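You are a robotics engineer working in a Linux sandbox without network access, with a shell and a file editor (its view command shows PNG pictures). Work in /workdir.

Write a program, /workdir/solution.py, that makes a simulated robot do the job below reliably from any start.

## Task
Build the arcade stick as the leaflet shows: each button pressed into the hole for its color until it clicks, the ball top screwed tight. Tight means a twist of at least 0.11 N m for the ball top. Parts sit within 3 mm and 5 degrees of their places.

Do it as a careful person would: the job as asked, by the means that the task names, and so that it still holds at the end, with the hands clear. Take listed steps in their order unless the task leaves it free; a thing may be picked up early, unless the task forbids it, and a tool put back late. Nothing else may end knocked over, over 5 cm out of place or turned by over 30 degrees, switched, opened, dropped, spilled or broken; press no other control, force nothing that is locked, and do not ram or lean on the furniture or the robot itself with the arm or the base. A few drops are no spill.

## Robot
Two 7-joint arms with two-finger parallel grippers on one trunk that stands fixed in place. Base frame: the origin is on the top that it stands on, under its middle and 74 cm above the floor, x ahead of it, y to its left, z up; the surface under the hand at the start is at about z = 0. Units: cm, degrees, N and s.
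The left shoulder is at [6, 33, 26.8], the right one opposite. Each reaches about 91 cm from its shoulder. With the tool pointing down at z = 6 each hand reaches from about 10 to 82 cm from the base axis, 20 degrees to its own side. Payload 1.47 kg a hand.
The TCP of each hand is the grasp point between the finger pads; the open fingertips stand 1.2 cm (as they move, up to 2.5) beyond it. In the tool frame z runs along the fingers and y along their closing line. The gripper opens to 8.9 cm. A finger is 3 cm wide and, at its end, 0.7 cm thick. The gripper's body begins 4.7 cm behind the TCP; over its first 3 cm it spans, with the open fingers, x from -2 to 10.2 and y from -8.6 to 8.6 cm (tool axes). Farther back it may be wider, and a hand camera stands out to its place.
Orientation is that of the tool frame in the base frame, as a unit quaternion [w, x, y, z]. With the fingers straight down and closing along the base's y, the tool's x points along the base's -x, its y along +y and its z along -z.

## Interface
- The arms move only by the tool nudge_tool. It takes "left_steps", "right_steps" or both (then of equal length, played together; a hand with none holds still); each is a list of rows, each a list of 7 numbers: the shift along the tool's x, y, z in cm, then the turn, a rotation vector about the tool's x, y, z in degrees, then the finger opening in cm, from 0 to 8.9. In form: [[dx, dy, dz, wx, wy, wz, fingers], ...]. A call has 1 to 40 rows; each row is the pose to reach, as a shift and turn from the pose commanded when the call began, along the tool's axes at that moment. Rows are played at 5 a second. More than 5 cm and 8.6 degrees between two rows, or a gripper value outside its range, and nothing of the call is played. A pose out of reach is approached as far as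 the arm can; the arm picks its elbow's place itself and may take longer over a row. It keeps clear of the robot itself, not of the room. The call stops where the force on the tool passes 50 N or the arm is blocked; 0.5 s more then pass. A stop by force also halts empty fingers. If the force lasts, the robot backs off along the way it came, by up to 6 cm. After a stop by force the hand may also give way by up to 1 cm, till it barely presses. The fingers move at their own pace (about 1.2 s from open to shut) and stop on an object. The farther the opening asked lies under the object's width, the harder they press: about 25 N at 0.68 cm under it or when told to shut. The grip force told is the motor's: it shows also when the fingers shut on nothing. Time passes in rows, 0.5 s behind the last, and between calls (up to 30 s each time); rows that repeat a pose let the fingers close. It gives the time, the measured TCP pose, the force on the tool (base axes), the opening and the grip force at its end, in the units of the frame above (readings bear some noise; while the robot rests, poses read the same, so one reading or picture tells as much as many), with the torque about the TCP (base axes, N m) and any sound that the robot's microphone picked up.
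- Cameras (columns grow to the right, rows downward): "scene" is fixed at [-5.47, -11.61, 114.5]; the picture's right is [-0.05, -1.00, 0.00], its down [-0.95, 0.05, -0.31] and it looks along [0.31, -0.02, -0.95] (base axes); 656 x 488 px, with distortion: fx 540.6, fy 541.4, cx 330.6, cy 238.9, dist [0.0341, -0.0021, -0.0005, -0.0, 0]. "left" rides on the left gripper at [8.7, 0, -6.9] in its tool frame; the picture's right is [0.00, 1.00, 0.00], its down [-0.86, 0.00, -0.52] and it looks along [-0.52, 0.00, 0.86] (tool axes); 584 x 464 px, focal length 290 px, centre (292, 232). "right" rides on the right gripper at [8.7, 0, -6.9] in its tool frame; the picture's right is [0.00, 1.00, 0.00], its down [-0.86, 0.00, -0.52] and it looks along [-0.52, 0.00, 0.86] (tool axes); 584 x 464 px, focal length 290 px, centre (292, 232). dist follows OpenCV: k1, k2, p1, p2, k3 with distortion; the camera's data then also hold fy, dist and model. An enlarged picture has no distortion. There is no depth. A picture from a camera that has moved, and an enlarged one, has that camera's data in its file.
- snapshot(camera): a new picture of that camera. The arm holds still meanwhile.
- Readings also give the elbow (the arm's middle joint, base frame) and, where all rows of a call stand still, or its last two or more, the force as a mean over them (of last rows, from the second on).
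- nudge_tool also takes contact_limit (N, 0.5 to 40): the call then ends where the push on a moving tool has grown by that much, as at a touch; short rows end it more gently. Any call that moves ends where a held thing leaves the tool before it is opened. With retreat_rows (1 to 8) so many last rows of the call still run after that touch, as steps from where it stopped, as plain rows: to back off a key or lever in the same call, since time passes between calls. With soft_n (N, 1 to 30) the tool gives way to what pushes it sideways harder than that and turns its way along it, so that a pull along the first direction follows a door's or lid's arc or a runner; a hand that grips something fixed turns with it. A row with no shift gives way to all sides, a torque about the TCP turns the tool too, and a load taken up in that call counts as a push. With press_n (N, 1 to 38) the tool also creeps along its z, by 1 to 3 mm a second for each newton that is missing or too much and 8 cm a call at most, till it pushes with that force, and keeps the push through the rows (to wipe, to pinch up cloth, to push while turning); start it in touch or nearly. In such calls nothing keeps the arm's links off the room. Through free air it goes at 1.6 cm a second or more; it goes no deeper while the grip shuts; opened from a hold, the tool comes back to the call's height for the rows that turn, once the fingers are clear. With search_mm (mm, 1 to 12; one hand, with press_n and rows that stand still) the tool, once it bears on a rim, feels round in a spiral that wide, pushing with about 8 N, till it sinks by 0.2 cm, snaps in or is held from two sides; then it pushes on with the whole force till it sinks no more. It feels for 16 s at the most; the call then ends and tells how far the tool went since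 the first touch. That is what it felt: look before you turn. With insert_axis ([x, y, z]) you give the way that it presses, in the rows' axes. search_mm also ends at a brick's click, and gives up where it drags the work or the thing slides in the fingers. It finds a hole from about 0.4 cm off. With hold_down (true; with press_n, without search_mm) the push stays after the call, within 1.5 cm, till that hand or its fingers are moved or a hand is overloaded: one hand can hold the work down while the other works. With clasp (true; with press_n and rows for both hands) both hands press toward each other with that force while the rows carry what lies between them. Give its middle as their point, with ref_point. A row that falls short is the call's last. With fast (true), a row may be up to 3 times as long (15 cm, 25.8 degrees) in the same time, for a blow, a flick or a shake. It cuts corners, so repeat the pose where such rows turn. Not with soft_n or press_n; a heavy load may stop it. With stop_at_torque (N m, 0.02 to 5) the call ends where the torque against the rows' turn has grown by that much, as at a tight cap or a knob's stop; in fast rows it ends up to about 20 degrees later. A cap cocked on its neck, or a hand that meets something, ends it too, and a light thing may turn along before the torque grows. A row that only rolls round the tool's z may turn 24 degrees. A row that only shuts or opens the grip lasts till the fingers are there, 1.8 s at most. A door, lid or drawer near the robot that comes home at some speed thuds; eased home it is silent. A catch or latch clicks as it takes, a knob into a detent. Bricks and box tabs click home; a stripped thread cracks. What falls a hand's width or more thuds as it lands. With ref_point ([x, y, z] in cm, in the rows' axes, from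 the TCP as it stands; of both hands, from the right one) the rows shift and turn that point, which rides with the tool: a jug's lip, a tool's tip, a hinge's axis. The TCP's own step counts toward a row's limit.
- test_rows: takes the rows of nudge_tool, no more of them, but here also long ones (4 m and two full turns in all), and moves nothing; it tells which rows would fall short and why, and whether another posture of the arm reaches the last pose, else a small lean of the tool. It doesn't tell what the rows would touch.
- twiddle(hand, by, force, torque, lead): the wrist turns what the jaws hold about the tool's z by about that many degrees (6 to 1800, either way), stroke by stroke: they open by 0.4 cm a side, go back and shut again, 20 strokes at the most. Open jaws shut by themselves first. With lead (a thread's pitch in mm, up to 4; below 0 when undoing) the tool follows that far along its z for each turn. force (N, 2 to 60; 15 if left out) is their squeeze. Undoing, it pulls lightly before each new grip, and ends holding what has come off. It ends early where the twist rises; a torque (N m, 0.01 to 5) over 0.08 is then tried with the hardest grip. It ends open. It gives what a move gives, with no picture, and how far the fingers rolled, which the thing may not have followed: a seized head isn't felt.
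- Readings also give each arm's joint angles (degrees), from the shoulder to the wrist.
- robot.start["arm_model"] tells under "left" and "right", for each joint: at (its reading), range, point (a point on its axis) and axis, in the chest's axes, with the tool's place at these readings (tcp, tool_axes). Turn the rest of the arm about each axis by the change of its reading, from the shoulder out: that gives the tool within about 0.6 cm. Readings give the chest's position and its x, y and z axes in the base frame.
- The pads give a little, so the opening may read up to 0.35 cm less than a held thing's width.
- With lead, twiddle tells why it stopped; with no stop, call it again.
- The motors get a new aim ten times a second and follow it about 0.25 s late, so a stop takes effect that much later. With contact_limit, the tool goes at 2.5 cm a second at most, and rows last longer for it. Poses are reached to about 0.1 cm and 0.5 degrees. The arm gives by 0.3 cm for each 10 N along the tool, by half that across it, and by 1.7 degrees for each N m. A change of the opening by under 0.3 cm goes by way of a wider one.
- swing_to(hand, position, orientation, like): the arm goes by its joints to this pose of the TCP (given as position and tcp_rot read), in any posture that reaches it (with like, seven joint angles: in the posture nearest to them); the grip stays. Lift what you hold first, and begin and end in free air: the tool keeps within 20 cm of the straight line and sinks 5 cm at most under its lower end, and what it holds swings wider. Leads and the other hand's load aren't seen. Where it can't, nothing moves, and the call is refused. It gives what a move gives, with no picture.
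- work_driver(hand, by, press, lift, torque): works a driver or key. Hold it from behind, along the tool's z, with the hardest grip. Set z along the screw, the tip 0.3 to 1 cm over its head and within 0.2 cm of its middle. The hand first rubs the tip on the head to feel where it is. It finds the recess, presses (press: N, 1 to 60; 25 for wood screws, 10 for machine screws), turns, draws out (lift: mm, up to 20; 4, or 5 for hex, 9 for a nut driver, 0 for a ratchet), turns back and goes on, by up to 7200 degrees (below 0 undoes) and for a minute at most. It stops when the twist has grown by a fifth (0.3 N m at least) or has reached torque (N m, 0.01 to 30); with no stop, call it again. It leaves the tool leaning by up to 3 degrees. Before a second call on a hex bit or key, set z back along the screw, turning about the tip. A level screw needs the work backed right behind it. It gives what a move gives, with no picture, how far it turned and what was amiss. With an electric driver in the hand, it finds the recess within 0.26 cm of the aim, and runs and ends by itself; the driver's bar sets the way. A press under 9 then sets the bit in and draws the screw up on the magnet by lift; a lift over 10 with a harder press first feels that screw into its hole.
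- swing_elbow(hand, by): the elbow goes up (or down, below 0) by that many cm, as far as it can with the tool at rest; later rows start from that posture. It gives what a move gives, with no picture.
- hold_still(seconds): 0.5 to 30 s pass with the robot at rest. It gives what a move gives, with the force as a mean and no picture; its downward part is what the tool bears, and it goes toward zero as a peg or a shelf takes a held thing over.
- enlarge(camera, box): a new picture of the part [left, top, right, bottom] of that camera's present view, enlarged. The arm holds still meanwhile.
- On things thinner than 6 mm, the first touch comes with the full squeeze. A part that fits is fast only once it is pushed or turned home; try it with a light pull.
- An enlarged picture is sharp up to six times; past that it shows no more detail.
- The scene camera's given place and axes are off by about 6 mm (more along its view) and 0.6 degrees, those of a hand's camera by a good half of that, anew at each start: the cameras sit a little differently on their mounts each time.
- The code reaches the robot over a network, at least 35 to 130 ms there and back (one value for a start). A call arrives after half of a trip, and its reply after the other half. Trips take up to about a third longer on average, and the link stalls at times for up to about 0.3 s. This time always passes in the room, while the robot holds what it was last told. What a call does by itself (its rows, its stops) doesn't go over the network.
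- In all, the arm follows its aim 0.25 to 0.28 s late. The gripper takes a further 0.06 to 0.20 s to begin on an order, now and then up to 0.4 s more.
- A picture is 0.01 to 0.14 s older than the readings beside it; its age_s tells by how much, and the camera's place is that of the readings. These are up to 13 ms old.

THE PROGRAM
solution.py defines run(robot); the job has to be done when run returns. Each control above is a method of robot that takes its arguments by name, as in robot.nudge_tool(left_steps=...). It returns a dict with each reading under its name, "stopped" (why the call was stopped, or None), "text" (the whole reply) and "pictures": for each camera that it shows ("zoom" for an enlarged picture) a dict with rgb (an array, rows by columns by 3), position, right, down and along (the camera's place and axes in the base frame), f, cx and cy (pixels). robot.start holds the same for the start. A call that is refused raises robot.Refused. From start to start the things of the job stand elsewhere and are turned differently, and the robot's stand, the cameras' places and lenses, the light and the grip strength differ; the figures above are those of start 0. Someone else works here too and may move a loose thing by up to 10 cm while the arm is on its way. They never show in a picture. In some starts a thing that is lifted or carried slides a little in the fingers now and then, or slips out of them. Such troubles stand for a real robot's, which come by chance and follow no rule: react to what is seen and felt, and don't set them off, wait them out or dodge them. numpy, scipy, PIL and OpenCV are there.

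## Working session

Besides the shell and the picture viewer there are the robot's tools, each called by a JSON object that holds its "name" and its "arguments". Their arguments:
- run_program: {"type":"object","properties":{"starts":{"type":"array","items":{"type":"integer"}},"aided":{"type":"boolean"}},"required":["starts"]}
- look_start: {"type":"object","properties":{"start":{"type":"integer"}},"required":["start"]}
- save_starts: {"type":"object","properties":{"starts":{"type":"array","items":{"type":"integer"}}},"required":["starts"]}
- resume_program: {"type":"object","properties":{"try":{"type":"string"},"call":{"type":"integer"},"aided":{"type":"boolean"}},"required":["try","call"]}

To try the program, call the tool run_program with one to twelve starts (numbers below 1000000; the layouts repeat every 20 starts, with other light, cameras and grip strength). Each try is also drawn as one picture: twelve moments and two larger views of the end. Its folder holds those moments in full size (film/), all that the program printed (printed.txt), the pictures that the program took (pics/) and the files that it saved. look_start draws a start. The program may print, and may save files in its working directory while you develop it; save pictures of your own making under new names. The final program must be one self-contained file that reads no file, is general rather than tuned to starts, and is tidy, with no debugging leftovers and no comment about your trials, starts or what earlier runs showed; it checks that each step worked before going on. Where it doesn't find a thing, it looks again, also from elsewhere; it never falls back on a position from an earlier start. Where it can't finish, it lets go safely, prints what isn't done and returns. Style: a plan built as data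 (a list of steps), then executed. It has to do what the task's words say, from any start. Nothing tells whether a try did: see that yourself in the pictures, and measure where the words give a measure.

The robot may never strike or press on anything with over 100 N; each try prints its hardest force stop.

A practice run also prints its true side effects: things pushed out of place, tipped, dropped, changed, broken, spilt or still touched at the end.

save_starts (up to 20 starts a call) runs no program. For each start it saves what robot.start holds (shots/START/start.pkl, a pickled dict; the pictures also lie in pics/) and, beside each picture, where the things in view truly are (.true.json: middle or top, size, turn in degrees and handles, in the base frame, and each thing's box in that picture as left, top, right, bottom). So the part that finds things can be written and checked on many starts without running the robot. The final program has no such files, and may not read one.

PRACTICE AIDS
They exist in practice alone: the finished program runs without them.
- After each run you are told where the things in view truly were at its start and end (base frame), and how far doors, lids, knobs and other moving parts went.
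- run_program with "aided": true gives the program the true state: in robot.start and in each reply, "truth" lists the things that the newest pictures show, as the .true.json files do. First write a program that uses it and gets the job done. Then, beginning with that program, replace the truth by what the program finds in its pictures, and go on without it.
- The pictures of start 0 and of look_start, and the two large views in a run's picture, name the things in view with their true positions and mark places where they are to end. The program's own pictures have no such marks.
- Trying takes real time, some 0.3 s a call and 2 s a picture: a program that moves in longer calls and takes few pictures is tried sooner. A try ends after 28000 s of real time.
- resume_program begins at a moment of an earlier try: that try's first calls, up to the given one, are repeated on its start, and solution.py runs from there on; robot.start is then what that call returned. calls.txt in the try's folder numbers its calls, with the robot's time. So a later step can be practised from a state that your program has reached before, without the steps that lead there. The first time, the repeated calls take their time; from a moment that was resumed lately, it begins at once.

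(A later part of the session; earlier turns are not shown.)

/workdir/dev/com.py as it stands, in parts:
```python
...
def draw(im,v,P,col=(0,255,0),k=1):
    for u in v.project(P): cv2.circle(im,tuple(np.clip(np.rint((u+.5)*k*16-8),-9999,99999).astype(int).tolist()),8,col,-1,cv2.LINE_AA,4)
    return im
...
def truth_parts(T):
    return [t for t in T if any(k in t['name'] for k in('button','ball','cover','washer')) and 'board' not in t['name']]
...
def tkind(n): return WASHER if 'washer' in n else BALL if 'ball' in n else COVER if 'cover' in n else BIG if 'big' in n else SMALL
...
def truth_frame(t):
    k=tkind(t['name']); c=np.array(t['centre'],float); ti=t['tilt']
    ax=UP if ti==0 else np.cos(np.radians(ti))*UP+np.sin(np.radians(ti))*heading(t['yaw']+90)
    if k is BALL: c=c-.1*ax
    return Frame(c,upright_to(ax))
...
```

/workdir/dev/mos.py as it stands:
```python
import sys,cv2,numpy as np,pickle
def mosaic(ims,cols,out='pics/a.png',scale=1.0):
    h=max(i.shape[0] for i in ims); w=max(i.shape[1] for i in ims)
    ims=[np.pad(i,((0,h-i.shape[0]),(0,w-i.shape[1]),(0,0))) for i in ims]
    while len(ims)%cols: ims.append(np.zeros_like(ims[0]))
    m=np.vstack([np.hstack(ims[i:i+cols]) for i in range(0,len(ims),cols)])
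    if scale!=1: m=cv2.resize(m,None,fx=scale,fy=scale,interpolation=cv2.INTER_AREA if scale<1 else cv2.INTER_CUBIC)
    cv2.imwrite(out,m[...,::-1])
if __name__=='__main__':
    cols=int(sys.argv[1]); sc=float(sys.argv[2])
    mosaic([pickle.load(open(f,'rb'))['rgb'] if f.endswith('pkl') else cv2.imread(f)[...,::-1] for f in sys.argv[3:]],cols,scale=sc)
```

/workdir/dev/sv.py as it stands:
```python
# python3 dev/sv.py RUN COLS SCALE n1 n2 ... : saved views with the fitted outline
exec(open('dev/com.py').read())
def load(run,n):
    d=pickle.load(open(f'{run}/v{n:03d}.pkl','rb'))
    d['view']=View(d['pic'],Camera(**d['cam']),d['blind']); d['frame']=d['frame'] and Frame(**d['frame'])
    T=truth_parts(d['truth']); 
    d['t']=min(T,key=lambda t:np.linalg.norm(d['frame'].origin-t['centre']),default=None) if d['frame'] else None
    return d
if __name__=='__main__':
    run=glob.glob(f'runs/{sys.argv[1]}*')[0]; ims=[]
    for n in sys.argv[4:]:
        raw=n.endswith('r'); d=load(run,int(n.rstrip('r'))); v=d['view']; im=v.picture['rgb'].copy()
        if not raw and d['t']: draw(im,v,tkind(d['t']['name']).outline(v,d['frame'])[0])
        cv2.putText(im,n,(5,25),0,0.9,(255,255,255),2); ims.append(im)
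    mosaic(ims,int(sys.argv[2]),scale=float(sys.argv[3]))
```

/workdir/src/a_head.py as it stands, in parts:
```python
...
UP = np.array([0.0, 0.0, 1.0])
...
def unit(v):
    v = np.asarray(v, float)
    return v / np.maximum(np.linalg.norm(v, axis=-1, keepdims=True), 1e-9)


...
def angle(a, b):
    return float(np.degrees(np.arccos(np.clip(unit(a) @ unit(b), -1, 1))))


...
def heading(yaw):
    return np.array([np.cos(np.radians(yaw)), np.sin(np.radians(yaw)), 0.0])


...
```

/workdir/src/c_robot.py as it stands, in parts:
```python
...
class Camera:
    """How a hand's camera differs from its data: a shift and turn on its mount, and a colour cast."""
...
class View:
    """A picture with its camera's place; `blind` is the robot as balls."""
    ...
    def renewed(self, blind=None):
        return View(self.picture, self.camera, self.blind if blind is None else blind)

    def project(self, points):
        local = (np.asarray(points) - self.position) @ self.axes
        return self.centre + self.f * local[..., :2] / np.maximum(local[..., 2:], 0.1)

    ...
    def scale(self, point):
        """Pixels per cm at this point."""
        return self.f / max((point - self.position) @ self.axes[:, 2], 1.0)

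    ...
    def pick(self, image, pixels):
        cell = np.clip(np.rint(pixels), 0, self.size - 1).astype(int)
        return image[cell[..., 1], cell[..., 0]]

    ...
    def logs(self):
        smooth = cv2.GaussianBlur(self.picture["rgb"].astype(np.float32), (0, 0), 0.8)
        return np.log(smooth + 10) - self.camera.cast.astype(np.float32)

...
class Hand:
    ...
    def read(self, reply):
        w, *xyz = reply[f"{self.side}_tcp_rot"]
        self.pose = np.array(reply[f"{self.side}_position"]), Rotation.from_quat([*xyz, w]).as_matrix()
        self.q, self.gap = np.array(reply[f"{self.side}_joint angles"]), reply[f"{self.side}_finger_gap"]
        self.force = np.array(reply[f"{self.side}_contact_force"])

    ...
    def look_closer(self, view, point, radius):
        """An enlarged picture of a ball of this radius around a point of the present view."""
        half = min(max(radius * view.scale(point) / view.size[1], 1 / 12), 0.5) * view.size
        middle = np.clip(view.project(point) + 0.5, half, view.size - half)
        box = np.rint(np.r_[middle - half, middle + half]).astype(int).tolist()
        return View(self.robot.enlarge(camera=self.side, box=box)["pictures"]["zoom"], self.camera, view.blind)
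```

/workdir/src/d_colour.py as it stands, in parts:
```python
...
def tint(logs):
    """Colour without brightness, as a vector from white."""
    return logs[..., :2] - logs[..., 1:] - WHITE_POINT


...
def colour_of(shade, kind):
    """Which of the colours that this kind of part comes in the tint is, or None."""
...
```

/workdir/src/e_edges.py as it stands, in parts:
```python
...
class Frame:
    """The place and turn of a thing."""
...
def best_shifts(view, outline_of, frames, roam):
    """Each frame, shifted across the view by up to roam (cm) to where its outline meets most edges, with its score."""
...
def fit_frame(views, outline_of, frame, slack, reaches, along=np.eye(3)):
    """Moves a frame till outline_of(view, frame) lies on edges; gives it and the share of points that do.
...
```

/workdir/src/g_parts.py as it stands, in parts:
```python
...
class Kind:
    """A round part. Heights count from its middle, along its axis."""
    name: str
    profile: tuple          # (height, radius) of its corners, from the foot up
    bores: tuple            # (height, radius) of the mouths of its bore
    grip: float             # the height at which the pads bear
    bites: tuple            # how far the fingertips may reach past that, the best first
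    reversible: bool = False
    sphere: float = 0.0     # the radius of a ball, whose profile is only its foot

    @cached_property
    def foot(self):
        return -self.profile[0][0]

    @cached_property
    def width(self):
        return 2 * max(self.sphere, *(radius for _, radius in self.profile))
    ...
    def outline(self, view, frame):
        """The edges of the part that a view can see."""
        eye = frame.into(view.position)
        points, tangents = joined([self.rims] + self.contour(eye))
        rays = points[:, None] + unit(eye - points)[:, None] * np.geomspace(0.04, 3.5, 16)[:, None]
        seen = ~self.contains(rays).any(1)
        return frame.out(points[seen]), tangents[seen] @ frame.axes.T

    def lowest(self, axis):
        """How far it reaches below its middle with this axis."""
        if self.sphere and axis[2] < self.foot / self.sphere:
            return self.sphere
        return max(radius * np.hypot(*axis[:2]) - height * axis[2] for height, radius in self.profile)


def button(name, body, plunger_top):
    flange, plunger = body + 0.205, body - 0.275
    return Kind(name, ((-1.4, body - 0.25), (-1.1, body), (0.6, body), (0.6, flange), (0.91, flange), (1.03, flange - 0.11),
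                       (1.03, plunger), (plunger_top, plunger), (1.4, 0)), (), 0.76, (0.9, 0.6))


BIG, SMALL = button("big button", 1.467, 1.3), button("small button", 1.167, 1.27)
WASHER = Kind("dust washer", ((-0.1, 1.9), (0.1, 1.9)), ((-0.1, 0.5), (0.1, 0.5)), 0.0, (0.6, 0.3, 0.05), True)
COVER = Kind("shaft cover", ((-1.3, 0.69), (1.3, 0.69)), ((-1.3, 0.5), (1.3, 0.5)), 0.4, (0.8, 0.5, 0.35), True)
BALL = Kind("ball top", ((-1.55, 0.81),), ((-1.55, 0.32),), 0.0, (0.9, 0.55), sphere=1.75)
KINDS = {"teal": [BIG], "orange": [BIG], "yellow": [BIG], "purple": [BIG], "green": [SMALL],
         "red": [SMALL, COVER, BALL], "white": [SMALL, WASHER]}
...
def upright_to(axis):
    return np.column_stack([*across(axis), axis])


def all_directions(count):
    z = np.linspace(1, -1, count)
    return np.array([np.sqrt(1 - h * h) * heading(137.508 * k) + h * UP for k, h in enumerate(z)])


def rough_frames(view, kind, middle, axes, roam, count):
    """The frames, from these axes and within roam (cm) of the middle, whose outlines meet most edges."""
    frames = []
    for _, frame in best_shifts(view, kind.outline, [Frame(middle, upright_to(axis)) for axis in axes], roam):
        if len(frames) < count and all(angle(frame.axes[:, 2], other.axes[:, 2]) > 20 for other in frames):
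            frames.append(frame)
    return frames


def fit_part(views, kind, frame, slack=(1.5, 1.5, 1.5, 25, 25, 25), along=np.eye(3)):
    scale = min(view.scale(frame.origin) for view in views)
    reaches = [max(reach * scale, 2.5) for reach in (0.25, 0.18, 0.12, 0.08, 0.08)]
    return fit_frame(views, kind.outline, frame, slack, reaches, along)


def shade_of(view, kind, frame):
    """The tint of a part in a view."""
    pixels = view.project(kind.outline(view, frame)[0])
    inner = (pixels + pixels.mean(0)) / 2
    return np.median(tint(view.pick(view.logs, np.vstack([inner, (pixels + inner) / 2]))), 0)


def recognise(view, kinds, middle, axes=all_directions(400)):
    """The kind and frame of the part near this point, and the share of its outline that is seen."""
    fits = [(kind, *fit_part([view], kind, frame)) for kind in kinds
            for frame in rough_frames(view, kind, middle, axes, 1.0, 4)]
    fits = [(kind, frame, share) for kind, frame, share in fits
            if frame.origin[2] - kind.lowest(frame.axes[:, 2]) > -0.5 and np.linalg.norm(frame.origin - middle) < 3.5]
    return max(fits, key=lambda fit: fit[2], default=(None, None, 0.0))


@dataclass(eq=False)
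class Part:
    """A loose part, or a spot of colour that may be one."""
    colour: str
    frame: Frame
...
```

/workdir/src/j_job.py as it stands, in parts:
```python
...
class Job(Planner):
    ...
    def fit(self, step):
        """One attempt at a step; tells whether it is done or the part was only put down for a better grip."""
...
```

```bash
cd /workdir; grep -h -E "ready|!|END|refused" runs/014*/log.txt | cut -c1-150; cat > dev/t8.py <<'EOF'
exec(open('dev/sv.py').read().split("if __name__")[0])
def dataset(pat='runs/014*'):
    out=[]
    for run in sorted(glob.glob(pat)):
        for f in sorted(glob.glob(run+'/v*.pkl')):
            d=load(run,int(f[-7:-4])); d['id']=run.split('start')[1]+'#'+str(int(f[-7:-4])); d['run']=run
            if d['t'] and np.linalg.norm(d['frame'].origin-d['t']['centre'])>2: d['t']=None
            out.append(d)
    return out
if __name__=='__main__':
    D=dataset()
    S=[d for d in D if d['t'] is None or d['t']['tilt']>3]
    print(len(D),[(d['id'],d['a'][1],d['t'] and (d['t']['name'],d['t']['tilt'])) for d in S])
    ims=[]
    for d in S: im=d['pic']['rgb'].copy(); cv2.putText(im,d['id'],(5,35),0,1.3,(255,255,255),2); ims.append(im)
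    mosaic(ims,5,scale=0.6)
EOF
python3 dev/t8.py
```

```text
71/37 ready [ 26.45 -14.98   0.  ] 13 [-0.49 -0.04  0.25 -0.42  0.01  0.14] [-0.16  0.06  0.6   0.2   0.02  0.  ] 
128/106 END real 200 cpu 21 
72/37 ready [ 26.54 -14.99   0.  ] 13 [-0.19 -0.28 -0.42 -0.13 -0.25  0.43] [-0.1  -0.11 -0.27 -0.18  0.61  0.06] 
134/101 END real 206 cpu 21 
71/38 ready [31.48  0.04  0.  ] 14 [ 0.17 -0.02 -0.13  0.16 -0.14 -0.15] [ 0.19  0.18  0.01  0.07  0.07 -0.05] 
151/116 END real 217 cpu 24 
70/38 ready [31.5  -0.04  0.  ] 14 [-0.12 -0.05  0.42 -0.1  -0.13  0.15] [ 0.16 -0.37  0.09 -0.29  0.02 -0.06] 
95/66     refused swing_to it found no way there; nothing moved 
95/67     refused swing_to it found no way there; nothing moved 
97/69     refused swing_to it found no way there; nothing moved 
103/75     refused swing_to it found no way there; nothing moved 
147/119 END real 219 cpu 23 
74/39 ready [31.47 -0.02 -0.  ] 14 [ 0.11  0.1  -0.39  0.06  0.36 -0.08] [ 0.16 -0.06 -0.53  0.33 -0.24  0.3 ] 
153/121 END real 220 cpu 25 
71/37 ready [ 31.51 -20.02  -0.  ] 11 [ 0.31  0.13  0.07  0.03 -0.24 -0.3 ] [ 0.01  0.24 -0.5   0.23 -0.19 -0.07] 
112/78     refused swing_to it found no way there; nothing moved 
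115/80     refused swing_to it found no way there; nothing moved 
135/96     refused swing_to it found no way there; nothing moved 
135/96 ! the right arm finds no way to its resting place 
150/109 END real 213 cpu 23 
82/38 ready [31.44 20.01 -0.  ] 13 [ 0.16  0.23 -0.66 -0.26 -0.21  0.25] [-0.07 -0.27 -0.1  -0.32 -0.16  0.13] 
146/103 END real 201 cpu 20 
81/38 ready [31.47 20.03  0.  ] 12 [ 0.21 -0.08  0.29 -0.02 -0.36  0.11] [ 0.19  0.05 -0.67  0.    0.51 -0.02] 
143/103 END real 208 cpu 21 
169 [('40#10', 'white', None), ('40#11', 'white', None), ('40#14', 'white', ('small white button', 83)), ('40#21', 'white', None), ('41#3', 'orange', ('big orange button', 83)), ('41#4', 'yellow', ('big yellow button', 24)), ('41#7', 'yellow', ('big yellow button', 23)), ('41#17', 'red', ('shaft cover', 90)), ('41#19', 'white', None), ('43#8', 'white', None), ('43#11', 'white', ('small white button', 83)), ('43#12', 'white', None), ('43#21', 'white', None), ('43#22', 'white', None), ('43#23', 'white', None), ('45#2', 'teal', ('big teal button', 83)), ('45#9', 'white', None), ('45#20', 'white', None), ('45#21', 'white', None), ('45#22', 'white', None), ('52#9', 'white', None), ('52#12', 'white', None), ('52#13', 'white', None), ('52#14', 'red', ('shaft cover', 90)), ('52#22', 'white', None), ('52#23', 'white', None), ('52#24', 'white', None), ('52#25', 'white', None), ('55#5', 'orange', ('big orange button', 83)), ('55#9', 'white', None), ('55#16', 'white', None), ('56#11', 'red', None), ('56#13', 'red', ('ball top', 55)), ('56#14', 'red', ('ball top', 55)), ('56#15', 'red', ('ball top', 55)), ('56#16', 'red', ('ball top', 55)), ('58#10', 'white', None), ('58#11', 'white', None), ('58#13', 'green', ('small green button', 83))]
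```

View /workdir/pics/a.png

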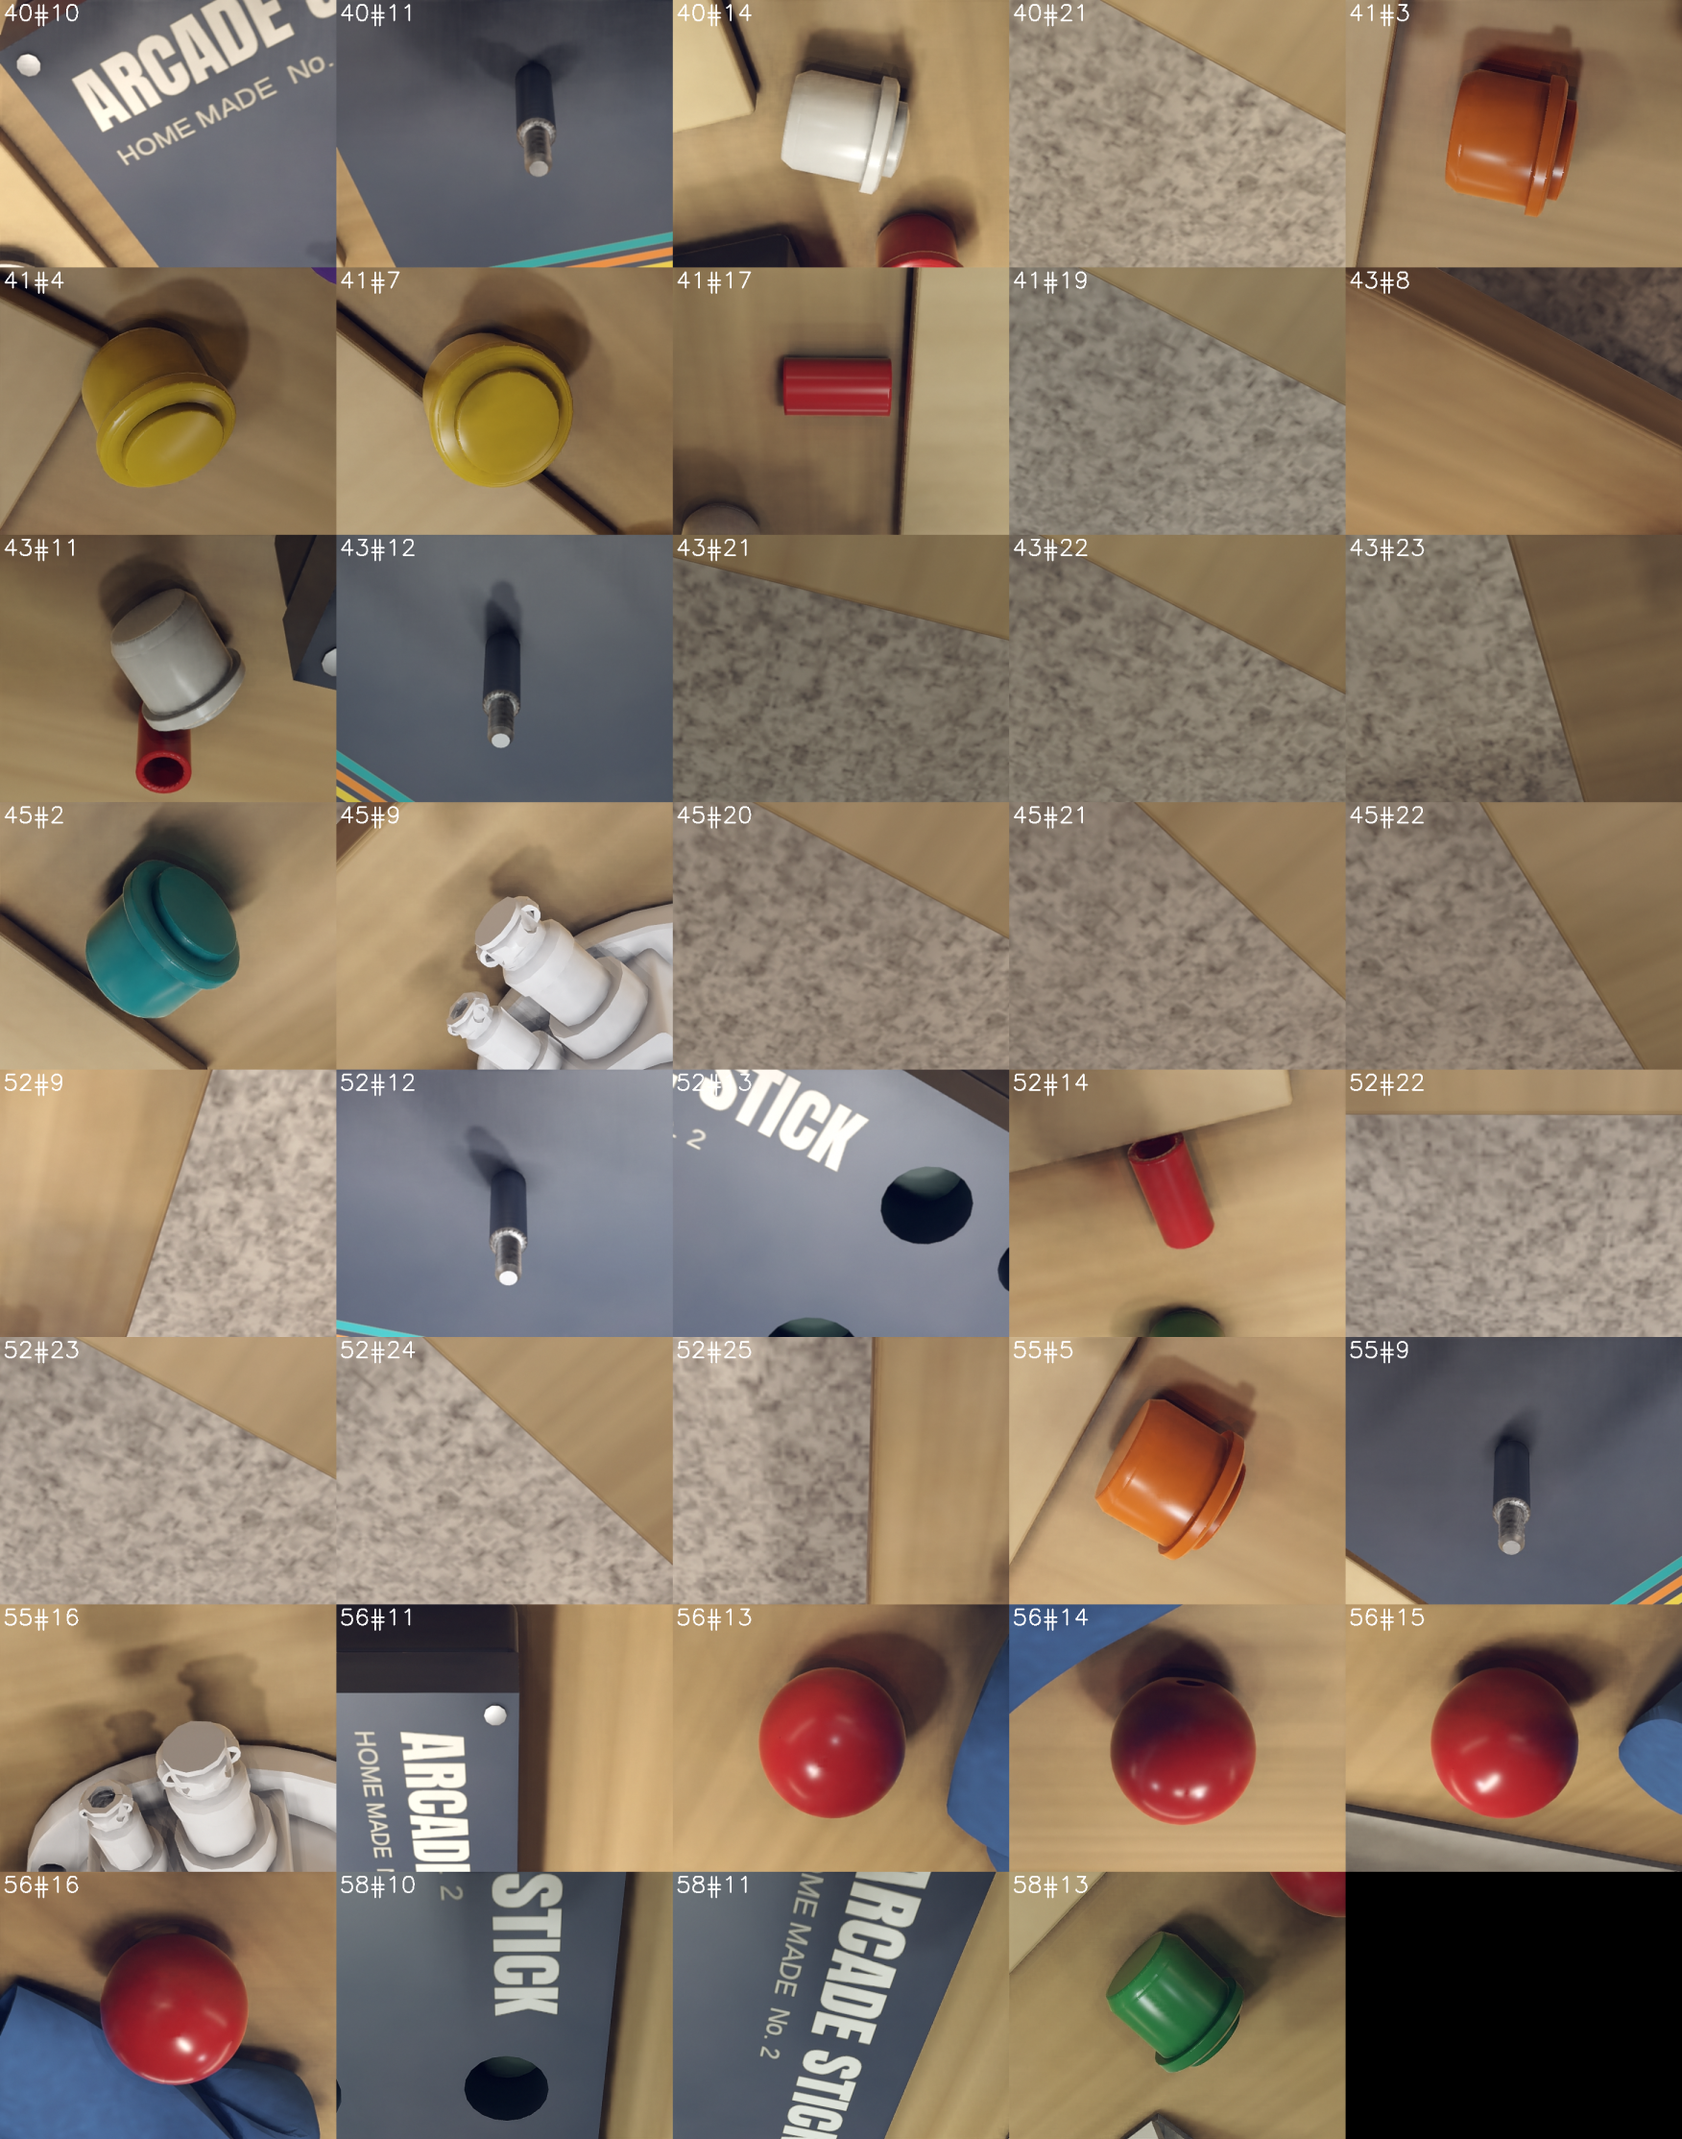

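```bash
cd /workdir && cat > dev/t9.py <<'EOF'
exec(open('dev/t8.py').read().split("if __name__")[0])
from multiprocessing import Pool
D=dataset()
def one(i):
    d=D[i]; t0=time.time(); v=d['view']
    k,f,s=recognise(v,KINDS[d['a'][1]],d['frame'].origin)
    return k and k.name,f,s,time.time()-t0,k and colour_of(shade_of(v,k,f),k)
cv2.setNumThreads(1)
with Pool(8) as p: R=p.map(one,range(len(D)))
pickle.dump(R,open('dev/rec.pkl','wb'))
st={}
for d,(k,f,s,t,c) in zip(D,R):
    if d['t'] is None:
        if s>0.5: print(d['id'],'phantom',k,round(s,2),c,round(angle(f.axes[:,2],UP)),f.origin)
        continue
    K=tkind(d['t']['name']); tf=truth_frame(d['t']); ti=angle(f.axes[:,2],UP) if k else 0
    if K.reversible: ti=min(ti,180-ti)
    if k!=K.name or (abs(ti-d['t']['tilt'])>3 and K is not BALL) or s<0.7 or c!=d['a'][1]: print(d['id'],d['t']['name'],d['t']['tilt'],'->',k,c,round(ti),round(s,2),f and f.origin-tf.origin)
    else: st.setdefault(k,[]).append(np.r_[f.origin-tf.origin,(f.origin-tf.origin)@unit(tf.origin-d['view'].position),ti-d['t']['tilt'],s,t])
for k,a in st.items(): print(k,len(a),np.mean(a,0),np.std(a,0),np.min(a,0)[-2])
EOF
nproc; OMP_NUM_THREADS=1 OPENBLAS_NUM_THREADS=1 python3 dev/t9.py
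```

```text
2Traceback (most recent call last):
  File "/workdir/dev/t9.py", line 1, in <module>
    exec(open('dev/t8.py').read().split("if __name__")[0])
    ~~~~^^^^^^^^^^^^^^^^^^^^^^^^^^^^^^^^^^^^^^^^^^^^^^^^^^
  File "<string>", line 1
    exec(open('dev/sv.py').read().split("
                                        ^
SyntaxError: unterminated string literal (detected at line 1)
```

```bash
cd /workdir && cat >> dev/com.py <<'EOF'
def load(run,n):
    d=pickle.load(open(f'{run}/v{n:03d}.pkl','rb'))
    d['view']=View(d['pic'],Camera(**d['cam']),d['blind']); d['frame']=d['frame'] and Frame(**d['frame'])
    T=truth_parts(d['truth'])
    d['t']=min(T,key=lambda t:np.linalg.norm(d['frame'].origin-t['centre']),default=None) if d['frame'] else None
    return d
def dataset(pat='runs/014*'):
    out=[]
    for run in sorted(glob.glob(pat)):
        for f in sorted(glob.glob(run+'/v*.pkl')):
            d=load(run,int(f[-7:-4])); d['id']=run.split('start')[1]+'#'+str(int(f[-7:-4])); d['run']=run
            if d['t'] and np.linalg.norm(d['frame'].origin-d['t']['centre'])>2: d['t']=None
            out.append(d)
    return out
EOF
sed -i "1s/.*/exec(open('dev\/com.py').read())/; s/Pool(8)/Pool(2)/" dev/t9.py; time OMP_NUM_THREADS=1 OPENBLAS_NUM_THREADS=1 python3 dev/t9.py
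```

```text
40#8 big teal button 0 -> big button teal 4 0.67 [-0.07 -0.04  0.04]
40#21 phantom dust washer 0.67 white 56 [20.91 46.64  1.48]
41#3 big orange button 83 -> None None 0 0.0 None
41#12 ball top 0 -> small button red 175 0.68 [ 1.39  0.19 -0.19]
41#19 phantom dust washer 0.52 white 125 [19.92 45.59  1.14]
43#12 phantom dust washer 0.55 white 91 [30.59  8.38  6.25]
43#21 phantom dust washer 0.54 white 53 [32.34 61.57  2.1 ]
43#22 phantom small button 0.53 white 136 [22.55 60.46  1.62]
43#23 phantom small button 0.51 white 77 [10.05 60.95  1.4 ]
45#9 phantom dust washer 0.6 white 113 [ -1.94 -31.36   1.3 ]
45#20 phantom dust washer 0.57 white 57 [38.15 61.71  1.37]
45#21 phantom dust washer 0.55 white 61 [31.8  61.48  1.62]
45#22 phantom dust washer 0.52 white 54 [24.09 61.48  1.39]
52#9 phantom small button 0.51 white 135 [-6.64 23.23  2.64]
52#12 phantom dust washer 0.59 white 76 [30.71  9.22  6.88]
52#23 phantom dust washer 0.57 white 122 [24.89 60.87  1.68]
52#24 phantom dust washer 0.6 white 125 [18.79 60.92  1.95]
52#25 phantom dust washer 0.95 white 92 [-5.99 39.88  1.79]
55#15 small red button 0 -> small button red 4 0.94 [-0.08 -0.02 -0.05]
55#16 phantom dust washer 0.55 white 131 [ -1.69 -34.06   1.44]
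56#5 big orange button 0 -> big button orange 0 0.91 [-0.13  0.05  0.02]
56#11 phantom shaft cover 0.79 None 121 [40.34 32.9   6.3 ]
big button 62 [-0.04 -0.01 -0.01  0.02  0.2   0.89  0.4 ] [0.07 0.08 0.03 0.05 0.13 0.03 0.01] 0.7685185185185185
small button 31 [ 0.02 -0.    0.01 -0.02  0.38  0.86  0.54] [0.04 0.04 0.03 0.03 0.19 0.03 0.15] 0.7277777777777777
shaft cover 7 [ 0.01  0.01  0.07 -0.09  0.86  0.89  0.77] [0.08 0.06 0.12 0.14 0.92 0.07 0.01] 0.7678571428571429
dust washer 8 [ 0.01 -0.   -0.03  0.03  0.14  0.92  0.54] [0.04 0.06 0.02 0.02 0.07 0.01 0.01] 0.908256880733945
ball top 31 [ 0.   -0.02 -0.06  0.07 83.12  0.99  0.77] [ 0.04  0.05  0.04  0.05 26.95  0.02  0.01] 0.9066666666666666
real	0m47.252s
user	1m30.227s
sys	0m1.004s
```

```bash
cd /workdir && cat > dev/t10.py <<'EOF'
exec(open('dev/com.py').read())
D={d['id']:d for d in dataset(sys.argv[1])}; ims=[]
for i in sys.argv[2:]:
    d=D[i]; v=d['view']; K=tkind(d['t']['name']); im=v.picture['rgb'].copy(); im[v.open_view==0]//=2
    print(i,d['frame'].origin-d['t']['centre'],d['t']['tilt'],d['t']['yaw'])
    for f in rough_frames(v,K,d['frame'].origin,all_directions(400),1.0,6):
        g,s=fit_part([v],K,f); print('  ',f.axes[:,2],g.axes[:,2],g.origin-d['t']['centre'],round(s,2))
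    f=rough_frames(v,K,d['frame'].origin,all_directions(400),1.0,6)[0]; g,s=fit_part([v],K,f)
    ims.append(draw(im,v,K.outline(v,g)[0]))
mosaic(ims,3)
EOF
python3 dev/t10.py 'runs/014*' 40#8 41#3 41#12 55#15 56#5 56#14
```

```text
40#8 [ 0.13 -0.26 -0.  ] 0 111.0
   [0. 0. 1.] [-0.   -0.07  1.  ] [-0.07 -0.04  0.04] 0.67
   [-0.05 -0.38  0.92] [ 0.04 -0.41  0.91] [-0.11  0.48  0.02] 0.51
   [ 0.04  0.47 -0.88] [-0.    0.52 -0.86] [-0.02  0.41  0.29] 0.54
   [ 0.1   0.01 -0.99] [ 0.07  0.09 -0.99] [ 0.14 -0.46  0.57] 0.5
   [-0.21  0.3   0.93] [-0.14  0.26  0.95] [ 0.04 -0.38  0.34] 0.51
   [-0.02 -0.93  0.37] [ 0.07 -0.91  0.41] [-0.1   0.58  0.47] 0.5
41#3 [ 0.15 -0.07 -0.2 ] 83 176.0
   [-0.49 -0.21 -0.84] [-0.51 -0.19 -0.84] [ 0.48  0.03 -0.5 ] 0.44
   [-0.87 -0.19 -0.46] [-0.8  -0.16 -0.58] [ 0.32  0.06 -0.31] 0.41
   [-0.17 -0.34 -0.92] [-0.19 -0.3  -0.94] [ 0.17  0.07 -0.64] 0.47
   [ 0.5  -0.18 -0.85] [ 0.53 -0.09 -0.85] [-0.17 -0.12 -0.76] 0.55
   [0.46 0.24 0.85] [0.64 0.08 0.76] [ 0.16  0.18 -0.56] 0.46
   [ 0.14 -0.14 -0.98] [ 0.12 -0.05 -0.99] [ 0.07 -0.08 -0.63] 0.5
41#12 [ 0.23  0.04 -0.3 ] 0 -155.0
   [-0.23 -0.92  0.31] [-0.08 -0.96  0.26] [ 0.13  0.01 -0.05] 0.42
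   [-0.06 -1.   -0.07] [-0.06 -1.   -0.07] [-0.04  0.   -0.14] 0.38
   [-0.2   0.98  0.08] [-0.2   0.98  0.08] [-0.03  0.   -0.13] 0.38
   [-0.32  0.85  0.42] [-0.32  0.85  0.42] [-0.03  0.   -0.13] 0.38
   [ 0.17  0.93 -0.33] [ 0.17  0.93 -0.33] [-0.16  0.   -0.21] 0.4
   [ 0.3  -0.38 -0.87] [ 0.3  -0.38 -0.87] [-0.04  0.   -0.14] 0.38
55#15 [-0.21 -0.05 -0.  ] 0 -53.0
   [0. 0. 1.] [ 0.04 -0.05  1.  ] [-0.07 -0.02 -0.03] 0.93
   [ 0.35 -0.08  0.93] [ 0.04 -0.05  1.  ] [-0.08 -0.02 -0.05] 0.94
   [-0.05 -0.38  0.92] [ 0.04 -0.06  1.  ] [-0.07 -0.01 -0.01] 0.92
   [ 0.18  0.16 -0.97] [ 0.13  0.27 -0.95] [-0.14 -0.04  0.42] 0.39
   [ 0.29 -0.45  0.84] [ 0.04 -0.08  1.  ] [-0.07  0.01 -0.02] 0.87
   [-0.22  0.01 -0.97] [-0.13  0.09 -0.99] [ 0.04 -0.12  1.37] 0.72
56#5 [ 0.6 -0.3 -0. ] 0 19.0
   [-0.07  0.07  0.99] [0. 0. 1.] [-0.13  0.05  0.02] 0.91
   [ 0.  0. -1.] [-0.05  0.03 -1.  ] [ 0.48 -0.47  0.95] 0.61
   [-0.33  0.3  -0.89] [-0.27  0.29 -0.92] [ 0.25 -0.09 -0.94] 0.62
   [ 0.34 -0.21 -0.91] [ 0.39 -0.34 -0.86] [ 0.26 -0.33 -0.64] 0.5
   [-0.37  0.26  0.89] [-0.37  0.27  0.89] [ 0.47 -0.39  0.08] 0.47
   [ 0.13 -0.28  0.95] [ 0.13 -0.14  0.98] [ 0.07 -0.15  0.31] 0.55
56#14 [ 0.26  0.07 -0.3 ] 55 69.0
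   [-0.06 -1.   -0.07] [-0.02 -0.99 -0.1 ] [ 0.08 -0.03 -0.03] 0.69
   [-0.2   0.98  0.08] [-0.22  0.97  0.13] [ 0.69 -0.15  0.45] 0.55
   [ 0.38  0.73 -0.56] [ 0.39  0.7  -0.59] [ 0.55 -0.1   0.51] 0.48
   [ 0.75  0.62 -0.25] [ 0.72  0.62 -0.31] [-0.01 -0.05 -0.1 ] 0.94
   [-0.33 -0.85  0.41] [-0.15 -0.81  0.56] [ 0.01 -0.05 -0.09] 0.92
   [ 0.23  0.97 -0.05] [0.36 0.93 0.03] [ 0.   -0.05 -0.1 ] 0.93
```

View /workdir/pics/a.png

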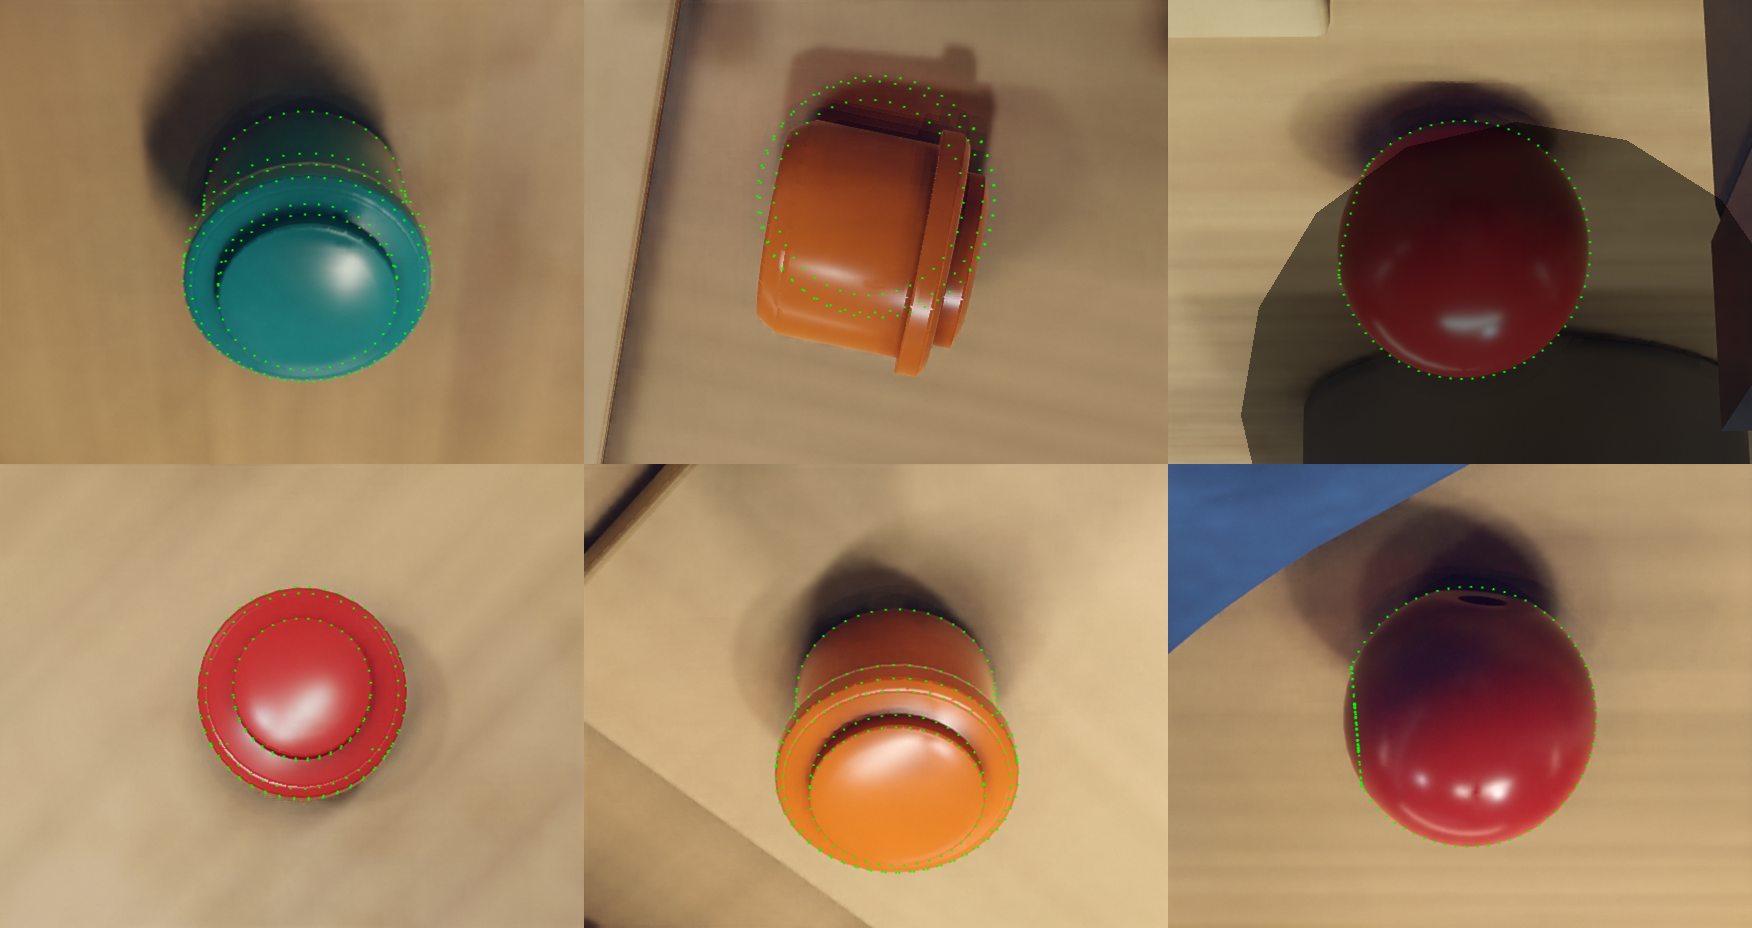

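```bash
cd /workdir && python3 - <<'EOF'
p='src/g_parts.py'; s=open(p).read()
s=s.replace('''    reversible: bool = False
''','''    steepest: float = 180   # the most that it is sought to lean
    reversible: bool = False
''')
s=s.replace("(0.6, 0.3, 0.05), True)","(0.6, 0.3, 0.05), 50, True)").replace("(0.8, 0.5, 0.35), True)","(0.8, 0.5, 0.35), 90, True)").replace("(0.9, 0.55), sphere=1.75)","(0.9, 0.55), 0, sphere=1.745)")
s=s.replace("(-1.4, body - 0.25)","(-1.4, body - 0.2)").replace("((-1.3, 0.69), (1.3, 0.69))","((-1.3, 0.695), (1.3, 0.695))")
a=s.index('def all_directions'); b=s.index('@dataclass(eq=False)\nclass Part')
s=s[:a]+'''def all_directions(count):
    z = np.linspace(1, -1, count)
    return np.array([np.sqrt(1 - h * h) * heading(137.508 * k) + h * UP for k, h in enumerate(z)])


RESTING_AXES = [UP, -UP] + [unit(heading(yaw) + 0.1 * UP) for yaw in range(0, 360, 4)]


def fit_part(view, kind, middle, axes, roam, slack=(1.5, 1.5, 1.5, 25, 25, 25), along=np.eye(3)):
    """The frame that fits best, starting from these axes and within roam (cm) of the middle; and its share of edges."""
    starts = []
    for _, frame in best_shifts(view, kind.outline, [Frame(middle, upright_to(axis)) for axis in axes], roam):
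        if len(starts) < 4 and all(angle(frame.axes[:, 2], other.axes[:, 2]) > 15 for other in starts):
            starts.append(frame)
    slack = [*slack[:3], 1e-3, 1e-3, 1e-3] if kind.sphere else slack
    schedules = [np.maximum(np.array(reaches) * view.scale(middle), 2.5)
                 for reaches in ((0.25, 0.18, 0.12, 0.08, 0.08), (0.1, 0.08, 0.08, 0.08))]
    return max((fit_frame([view], kind.outline, frame, slack, reaches, along)
                for frame in starts for reaches in schedules), key=lambda fit: fit[1])


def shade_of(view, kind, frame):
    """The tint of a part in a view."""
    pixels = view.project(kind.outline(view, frame)[0])
    inner = (pixels + pixels.mean(0)) / 2
    return np.median(tint(view.pick(view.logs, np.vstack([inner, (pixels + inner) / 2]))), 0)


def recognise(view, kinds, middle):
    """The kind and frame of the part near this point, and the share of its outline that is seen."""
    fits = [(kind, *fit_part(view, kind, middle, [axis for axis in axes if angle(axis, UP) <= kind.steepest], 1.0))
            for kind in kinds for axes in (RESTING_AXES, all_directions(400))]
    fits = [(kind, frame, share) for kind, frame, share in fits
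            if frame.origin[2] - kind.lowest(frame.axes[:, 2]) > -0.4 and np.linalg.norm(frame.origin - middle) < 3.5]
    return max(fits, key=lambda fit: fit[2], default=(None, None, 0.0))


def bore_of(view, centre):
    """The axis of the ball top whose bore shows darkest against the flat round it, and that contrast."""
    (height, radius), = BALL.bores
    axes = all_directions(20000)
    axes = axes[(unit(view.position - centre - height * axes) * axes).sum(1) < -0.15]
    first = unit(np.cross(axes, view.position - centre))[:, None]
    phase = np.radians(np.arange(0, 360, 30))[:, None]
    outward = np.cos(phase) * first + np.sin(phase) * np.cross(axes[:, None], first)
    inner, outer = (view.pick(view.logs[..., 0], view.project(centre + height * axes[:, None] + share * radius * outward))
                    for share in (0.6, 1.5))
    contrast = np.percentile(outer - inner, 15, axis=1)
    return unit(axes[contrast >= 0.8 * contrast.max()].sum(0)) if contrast.max() > 0 else UP, contrast.max()


'''+s[b:]
open(p,'w').write(s)
p='src/c_robot.py'; s=open(p).read()
s=s.replace('''        return View(self.robot.enlarge(camera=self.side, box=box)["pictures"]["zoom"], self.camera, view.blind)''','''        nearer = np.linalg.norm(view.blind[:, :3] - view.position, axis=1) < np.linalg.norm(point - view.position)
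        return View(self.robot.enlarge(camera=self.side, box=box)["pictures"]["zoom"], self.camera, view.blind[nearer])''')
open(p,'w').write(s)
p='dev/t9.py'; s=open(p).read()
s=s.replace("v=d['view']\n","v=d['view']; v=v.renewed(v.blind[np.linalg.norm(v.blind[:,:3]-v.position,axis=1)<np.linalg.norm(d['frame'].origin-v.position)])\n")
s+='''
for d,(k,f,s,t,c) in zip(D,R):
    if k==BALL.name: a,c=bore_of(d['view'],f.origin); print(d['id'],'z%.2f'%f.origin[2],'%.2f'%c,(a,round(angle(a,UP))) if c>0.15 else '',end='; ')
'''
open(p,'w').write(s)
EOF
time OMP_NUM_THREADS=1 OPENBLAS_NUM_THREADS=1 python3 dev/t9.py
```

```text
40#21 phantom small button 0.52 white 87 [19.99 45.94  1.61]
41#19 phantom dust washer 0.58 white 4 [21.3  46.18  1.38]
43#21 phantom small button 0.56 white 88 [32.34 60.84  1.36]
43#22 phantom small button 0.52 white 82 [22.99 60.98  1.42]
43#23 phantom dust washer 0.5 white 0 [ 9.98 61.51  1.87]
45#20 phantom dust washer 0.51 white 5 [39.83 61.03  1.28]
45#21 phantom dust washer 0.53 white 29 [30.59 60.7   2.12]
45#22 phantom small button 0.53 white 84 [23.58 60.78  1.45]
52#22 phantom dust washer 0.52 white 31 [39.72 61.12  0.97]
52#24 phantom dust washer 0.51 white 13 [18.2  60.67  2.06]
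52#25 phantom small button 0.59 white 90 [-7.05 39.25  1.25]
55#15 small red button 0 -> small button red 4 0.96 [-0.09 -0.04 -0.07]
55#16 phantom dust washer 0.57 white 48 [ -2.18 -33.64   1.74]
56#5 big orange button 0 -> big button orange 0 0.92 [-0.13  0.04  0.02]
56#11 phantom shaft cover 0.8 None 59 [40.33 32.82  6.16]
big button 64 [-0.04 -0.01 -0.01  0.02  0.19  0.9   0.67] [0.07 0.08 0.02 0.04 0.13 0.02 0.03] 0.8110599078341014
small button 31 [ 0.02  0.    0.01 -0.02  0.33  0.86  0.7 ] [0.04 0.03 0.03 0.03 0.19 0.03 0.09] 0.7403314917127072
shaft cover 7 [-0.01  0.01 -0.   -0.    0.89  0.89  0.87] [0.07 0.04 0.12 0.14 0.81 0.08 0.02] 0.7410714285714286
dust washer 8 [ 0.01 -0.   -0.03  0.03  0.14  0.92  0.67] [0.04 0.06 0.02 0.02 0.06 0.01 0.02] 0.8990825688073395
ball top 32 [ 0.01 -0.01 -0.03  0.02 -6.88  0.98  0.86] [ 0.03  0.04  0.03  0.04 18.19  0.03  0.02] 0.9102564102564102
40#16 z1.57 0.03 ; 40#17 z1.60 0.04 ; 40#18 z1.56 0.04 ; 40#19 z1.64 0.01 ; 41#11 z1.59 0.04 ; 41#12 z1.60 0.03 ; 41#13 z1.54 0.02 ; 41#14 z1.50 0.00 ; 43#15 z1.58 0.03 ; 43#16 z1.60 0.03 ; 43#17 z1.54 0.05 ; 43#18 z1.61 0.04 ; 45#11 z1.57 0.01 ; 45#12 z1.53 0.03 ; 45#13 z1.56 0.02 ; 45#14 z1.56 0.02 ; 52#17 z1.55 0.03 ; 52#18 z1.61 0.01 ; 52#19 z1.56 0.01 ; 52#20 z1.61 0.01 ; 55#10 z1.54 0.05 ; 55#11 z1.58 0.01 ; 55#12 z1.51 0.04 ; 55#13 z1.54 0.08 ; 56#13 z1.62 0.00 ; 56#14 z1.63 0.08 ; 56#15 z1.63 0.07 ; 56#16 z1.62 -0.00 ; 58#16 z1.53 0.01 ; 58#17 z1.59 0.06 ; 58#18 z1.57 0.03 ; 58#19 z1.61 0.00 ; 
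real	1m7.881s
user	2m5.408s
sys	0m0.505s
```

```bash
cd /workdir && python3 - <<'EOF'
exec(open('dev/com.py').read())
d=load('runs/014_start56',14); v=d['view']; print(d['t'],v.position)
k,f,s=recognise(v,[BALL],d['frame'].origin); print(f.origin,s)
im=v.picture['rgb']; c=v.project(f.origin).astype(int); print(c, v.scale(f.origin))
g=(255*np.clip(im/120,0,1)**0.8).astype(np.uint8)
big=cv2.resize(g,None,fx=6,fy=6,interpolation=cv2.INTER_CUBIC); b2=big.copy()
best=None
for yaw in range(360):
    ax=np.cos(np.radians(55))*UP+np.sin(np.radians(55))*heading(yaw)
    if -ax@(v.position-f.origin)>0:
        e=np.linalg.norm(v.project(f.origin-1.55*ax)-[314,137])
        if best is None or e<best[0]: best=(e,yaw,ax)
print(best, -best[2]@unit(v.position-f.origin+1.55*best[2]))
draw(b2,v,BALL.outline(v,Frame(f.origin,upright_to(best[2])))[0],k=6)
mosaic([big[600:1100,1300:2400],b2[600:1100,1300:2400]],1)
EOF
```

```text
{'name': 'ball top', 'centre': [52.2, 47.7, 1.7], 'size': [3.5, 3.5, 3.3], 'yaw': 69.0, 'tilt': 55, 'foot_top_z': [-1.1, 4.5]} [67.33 47.58 14.42]
[52.24 47.65  1.63] 0.9305555555555556
[301 254] 72.26598764169644
(np.float64(3.924065174687464), 173, array([-0.81,  0.1 ,  0.57])) 0.17418410517493635
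```

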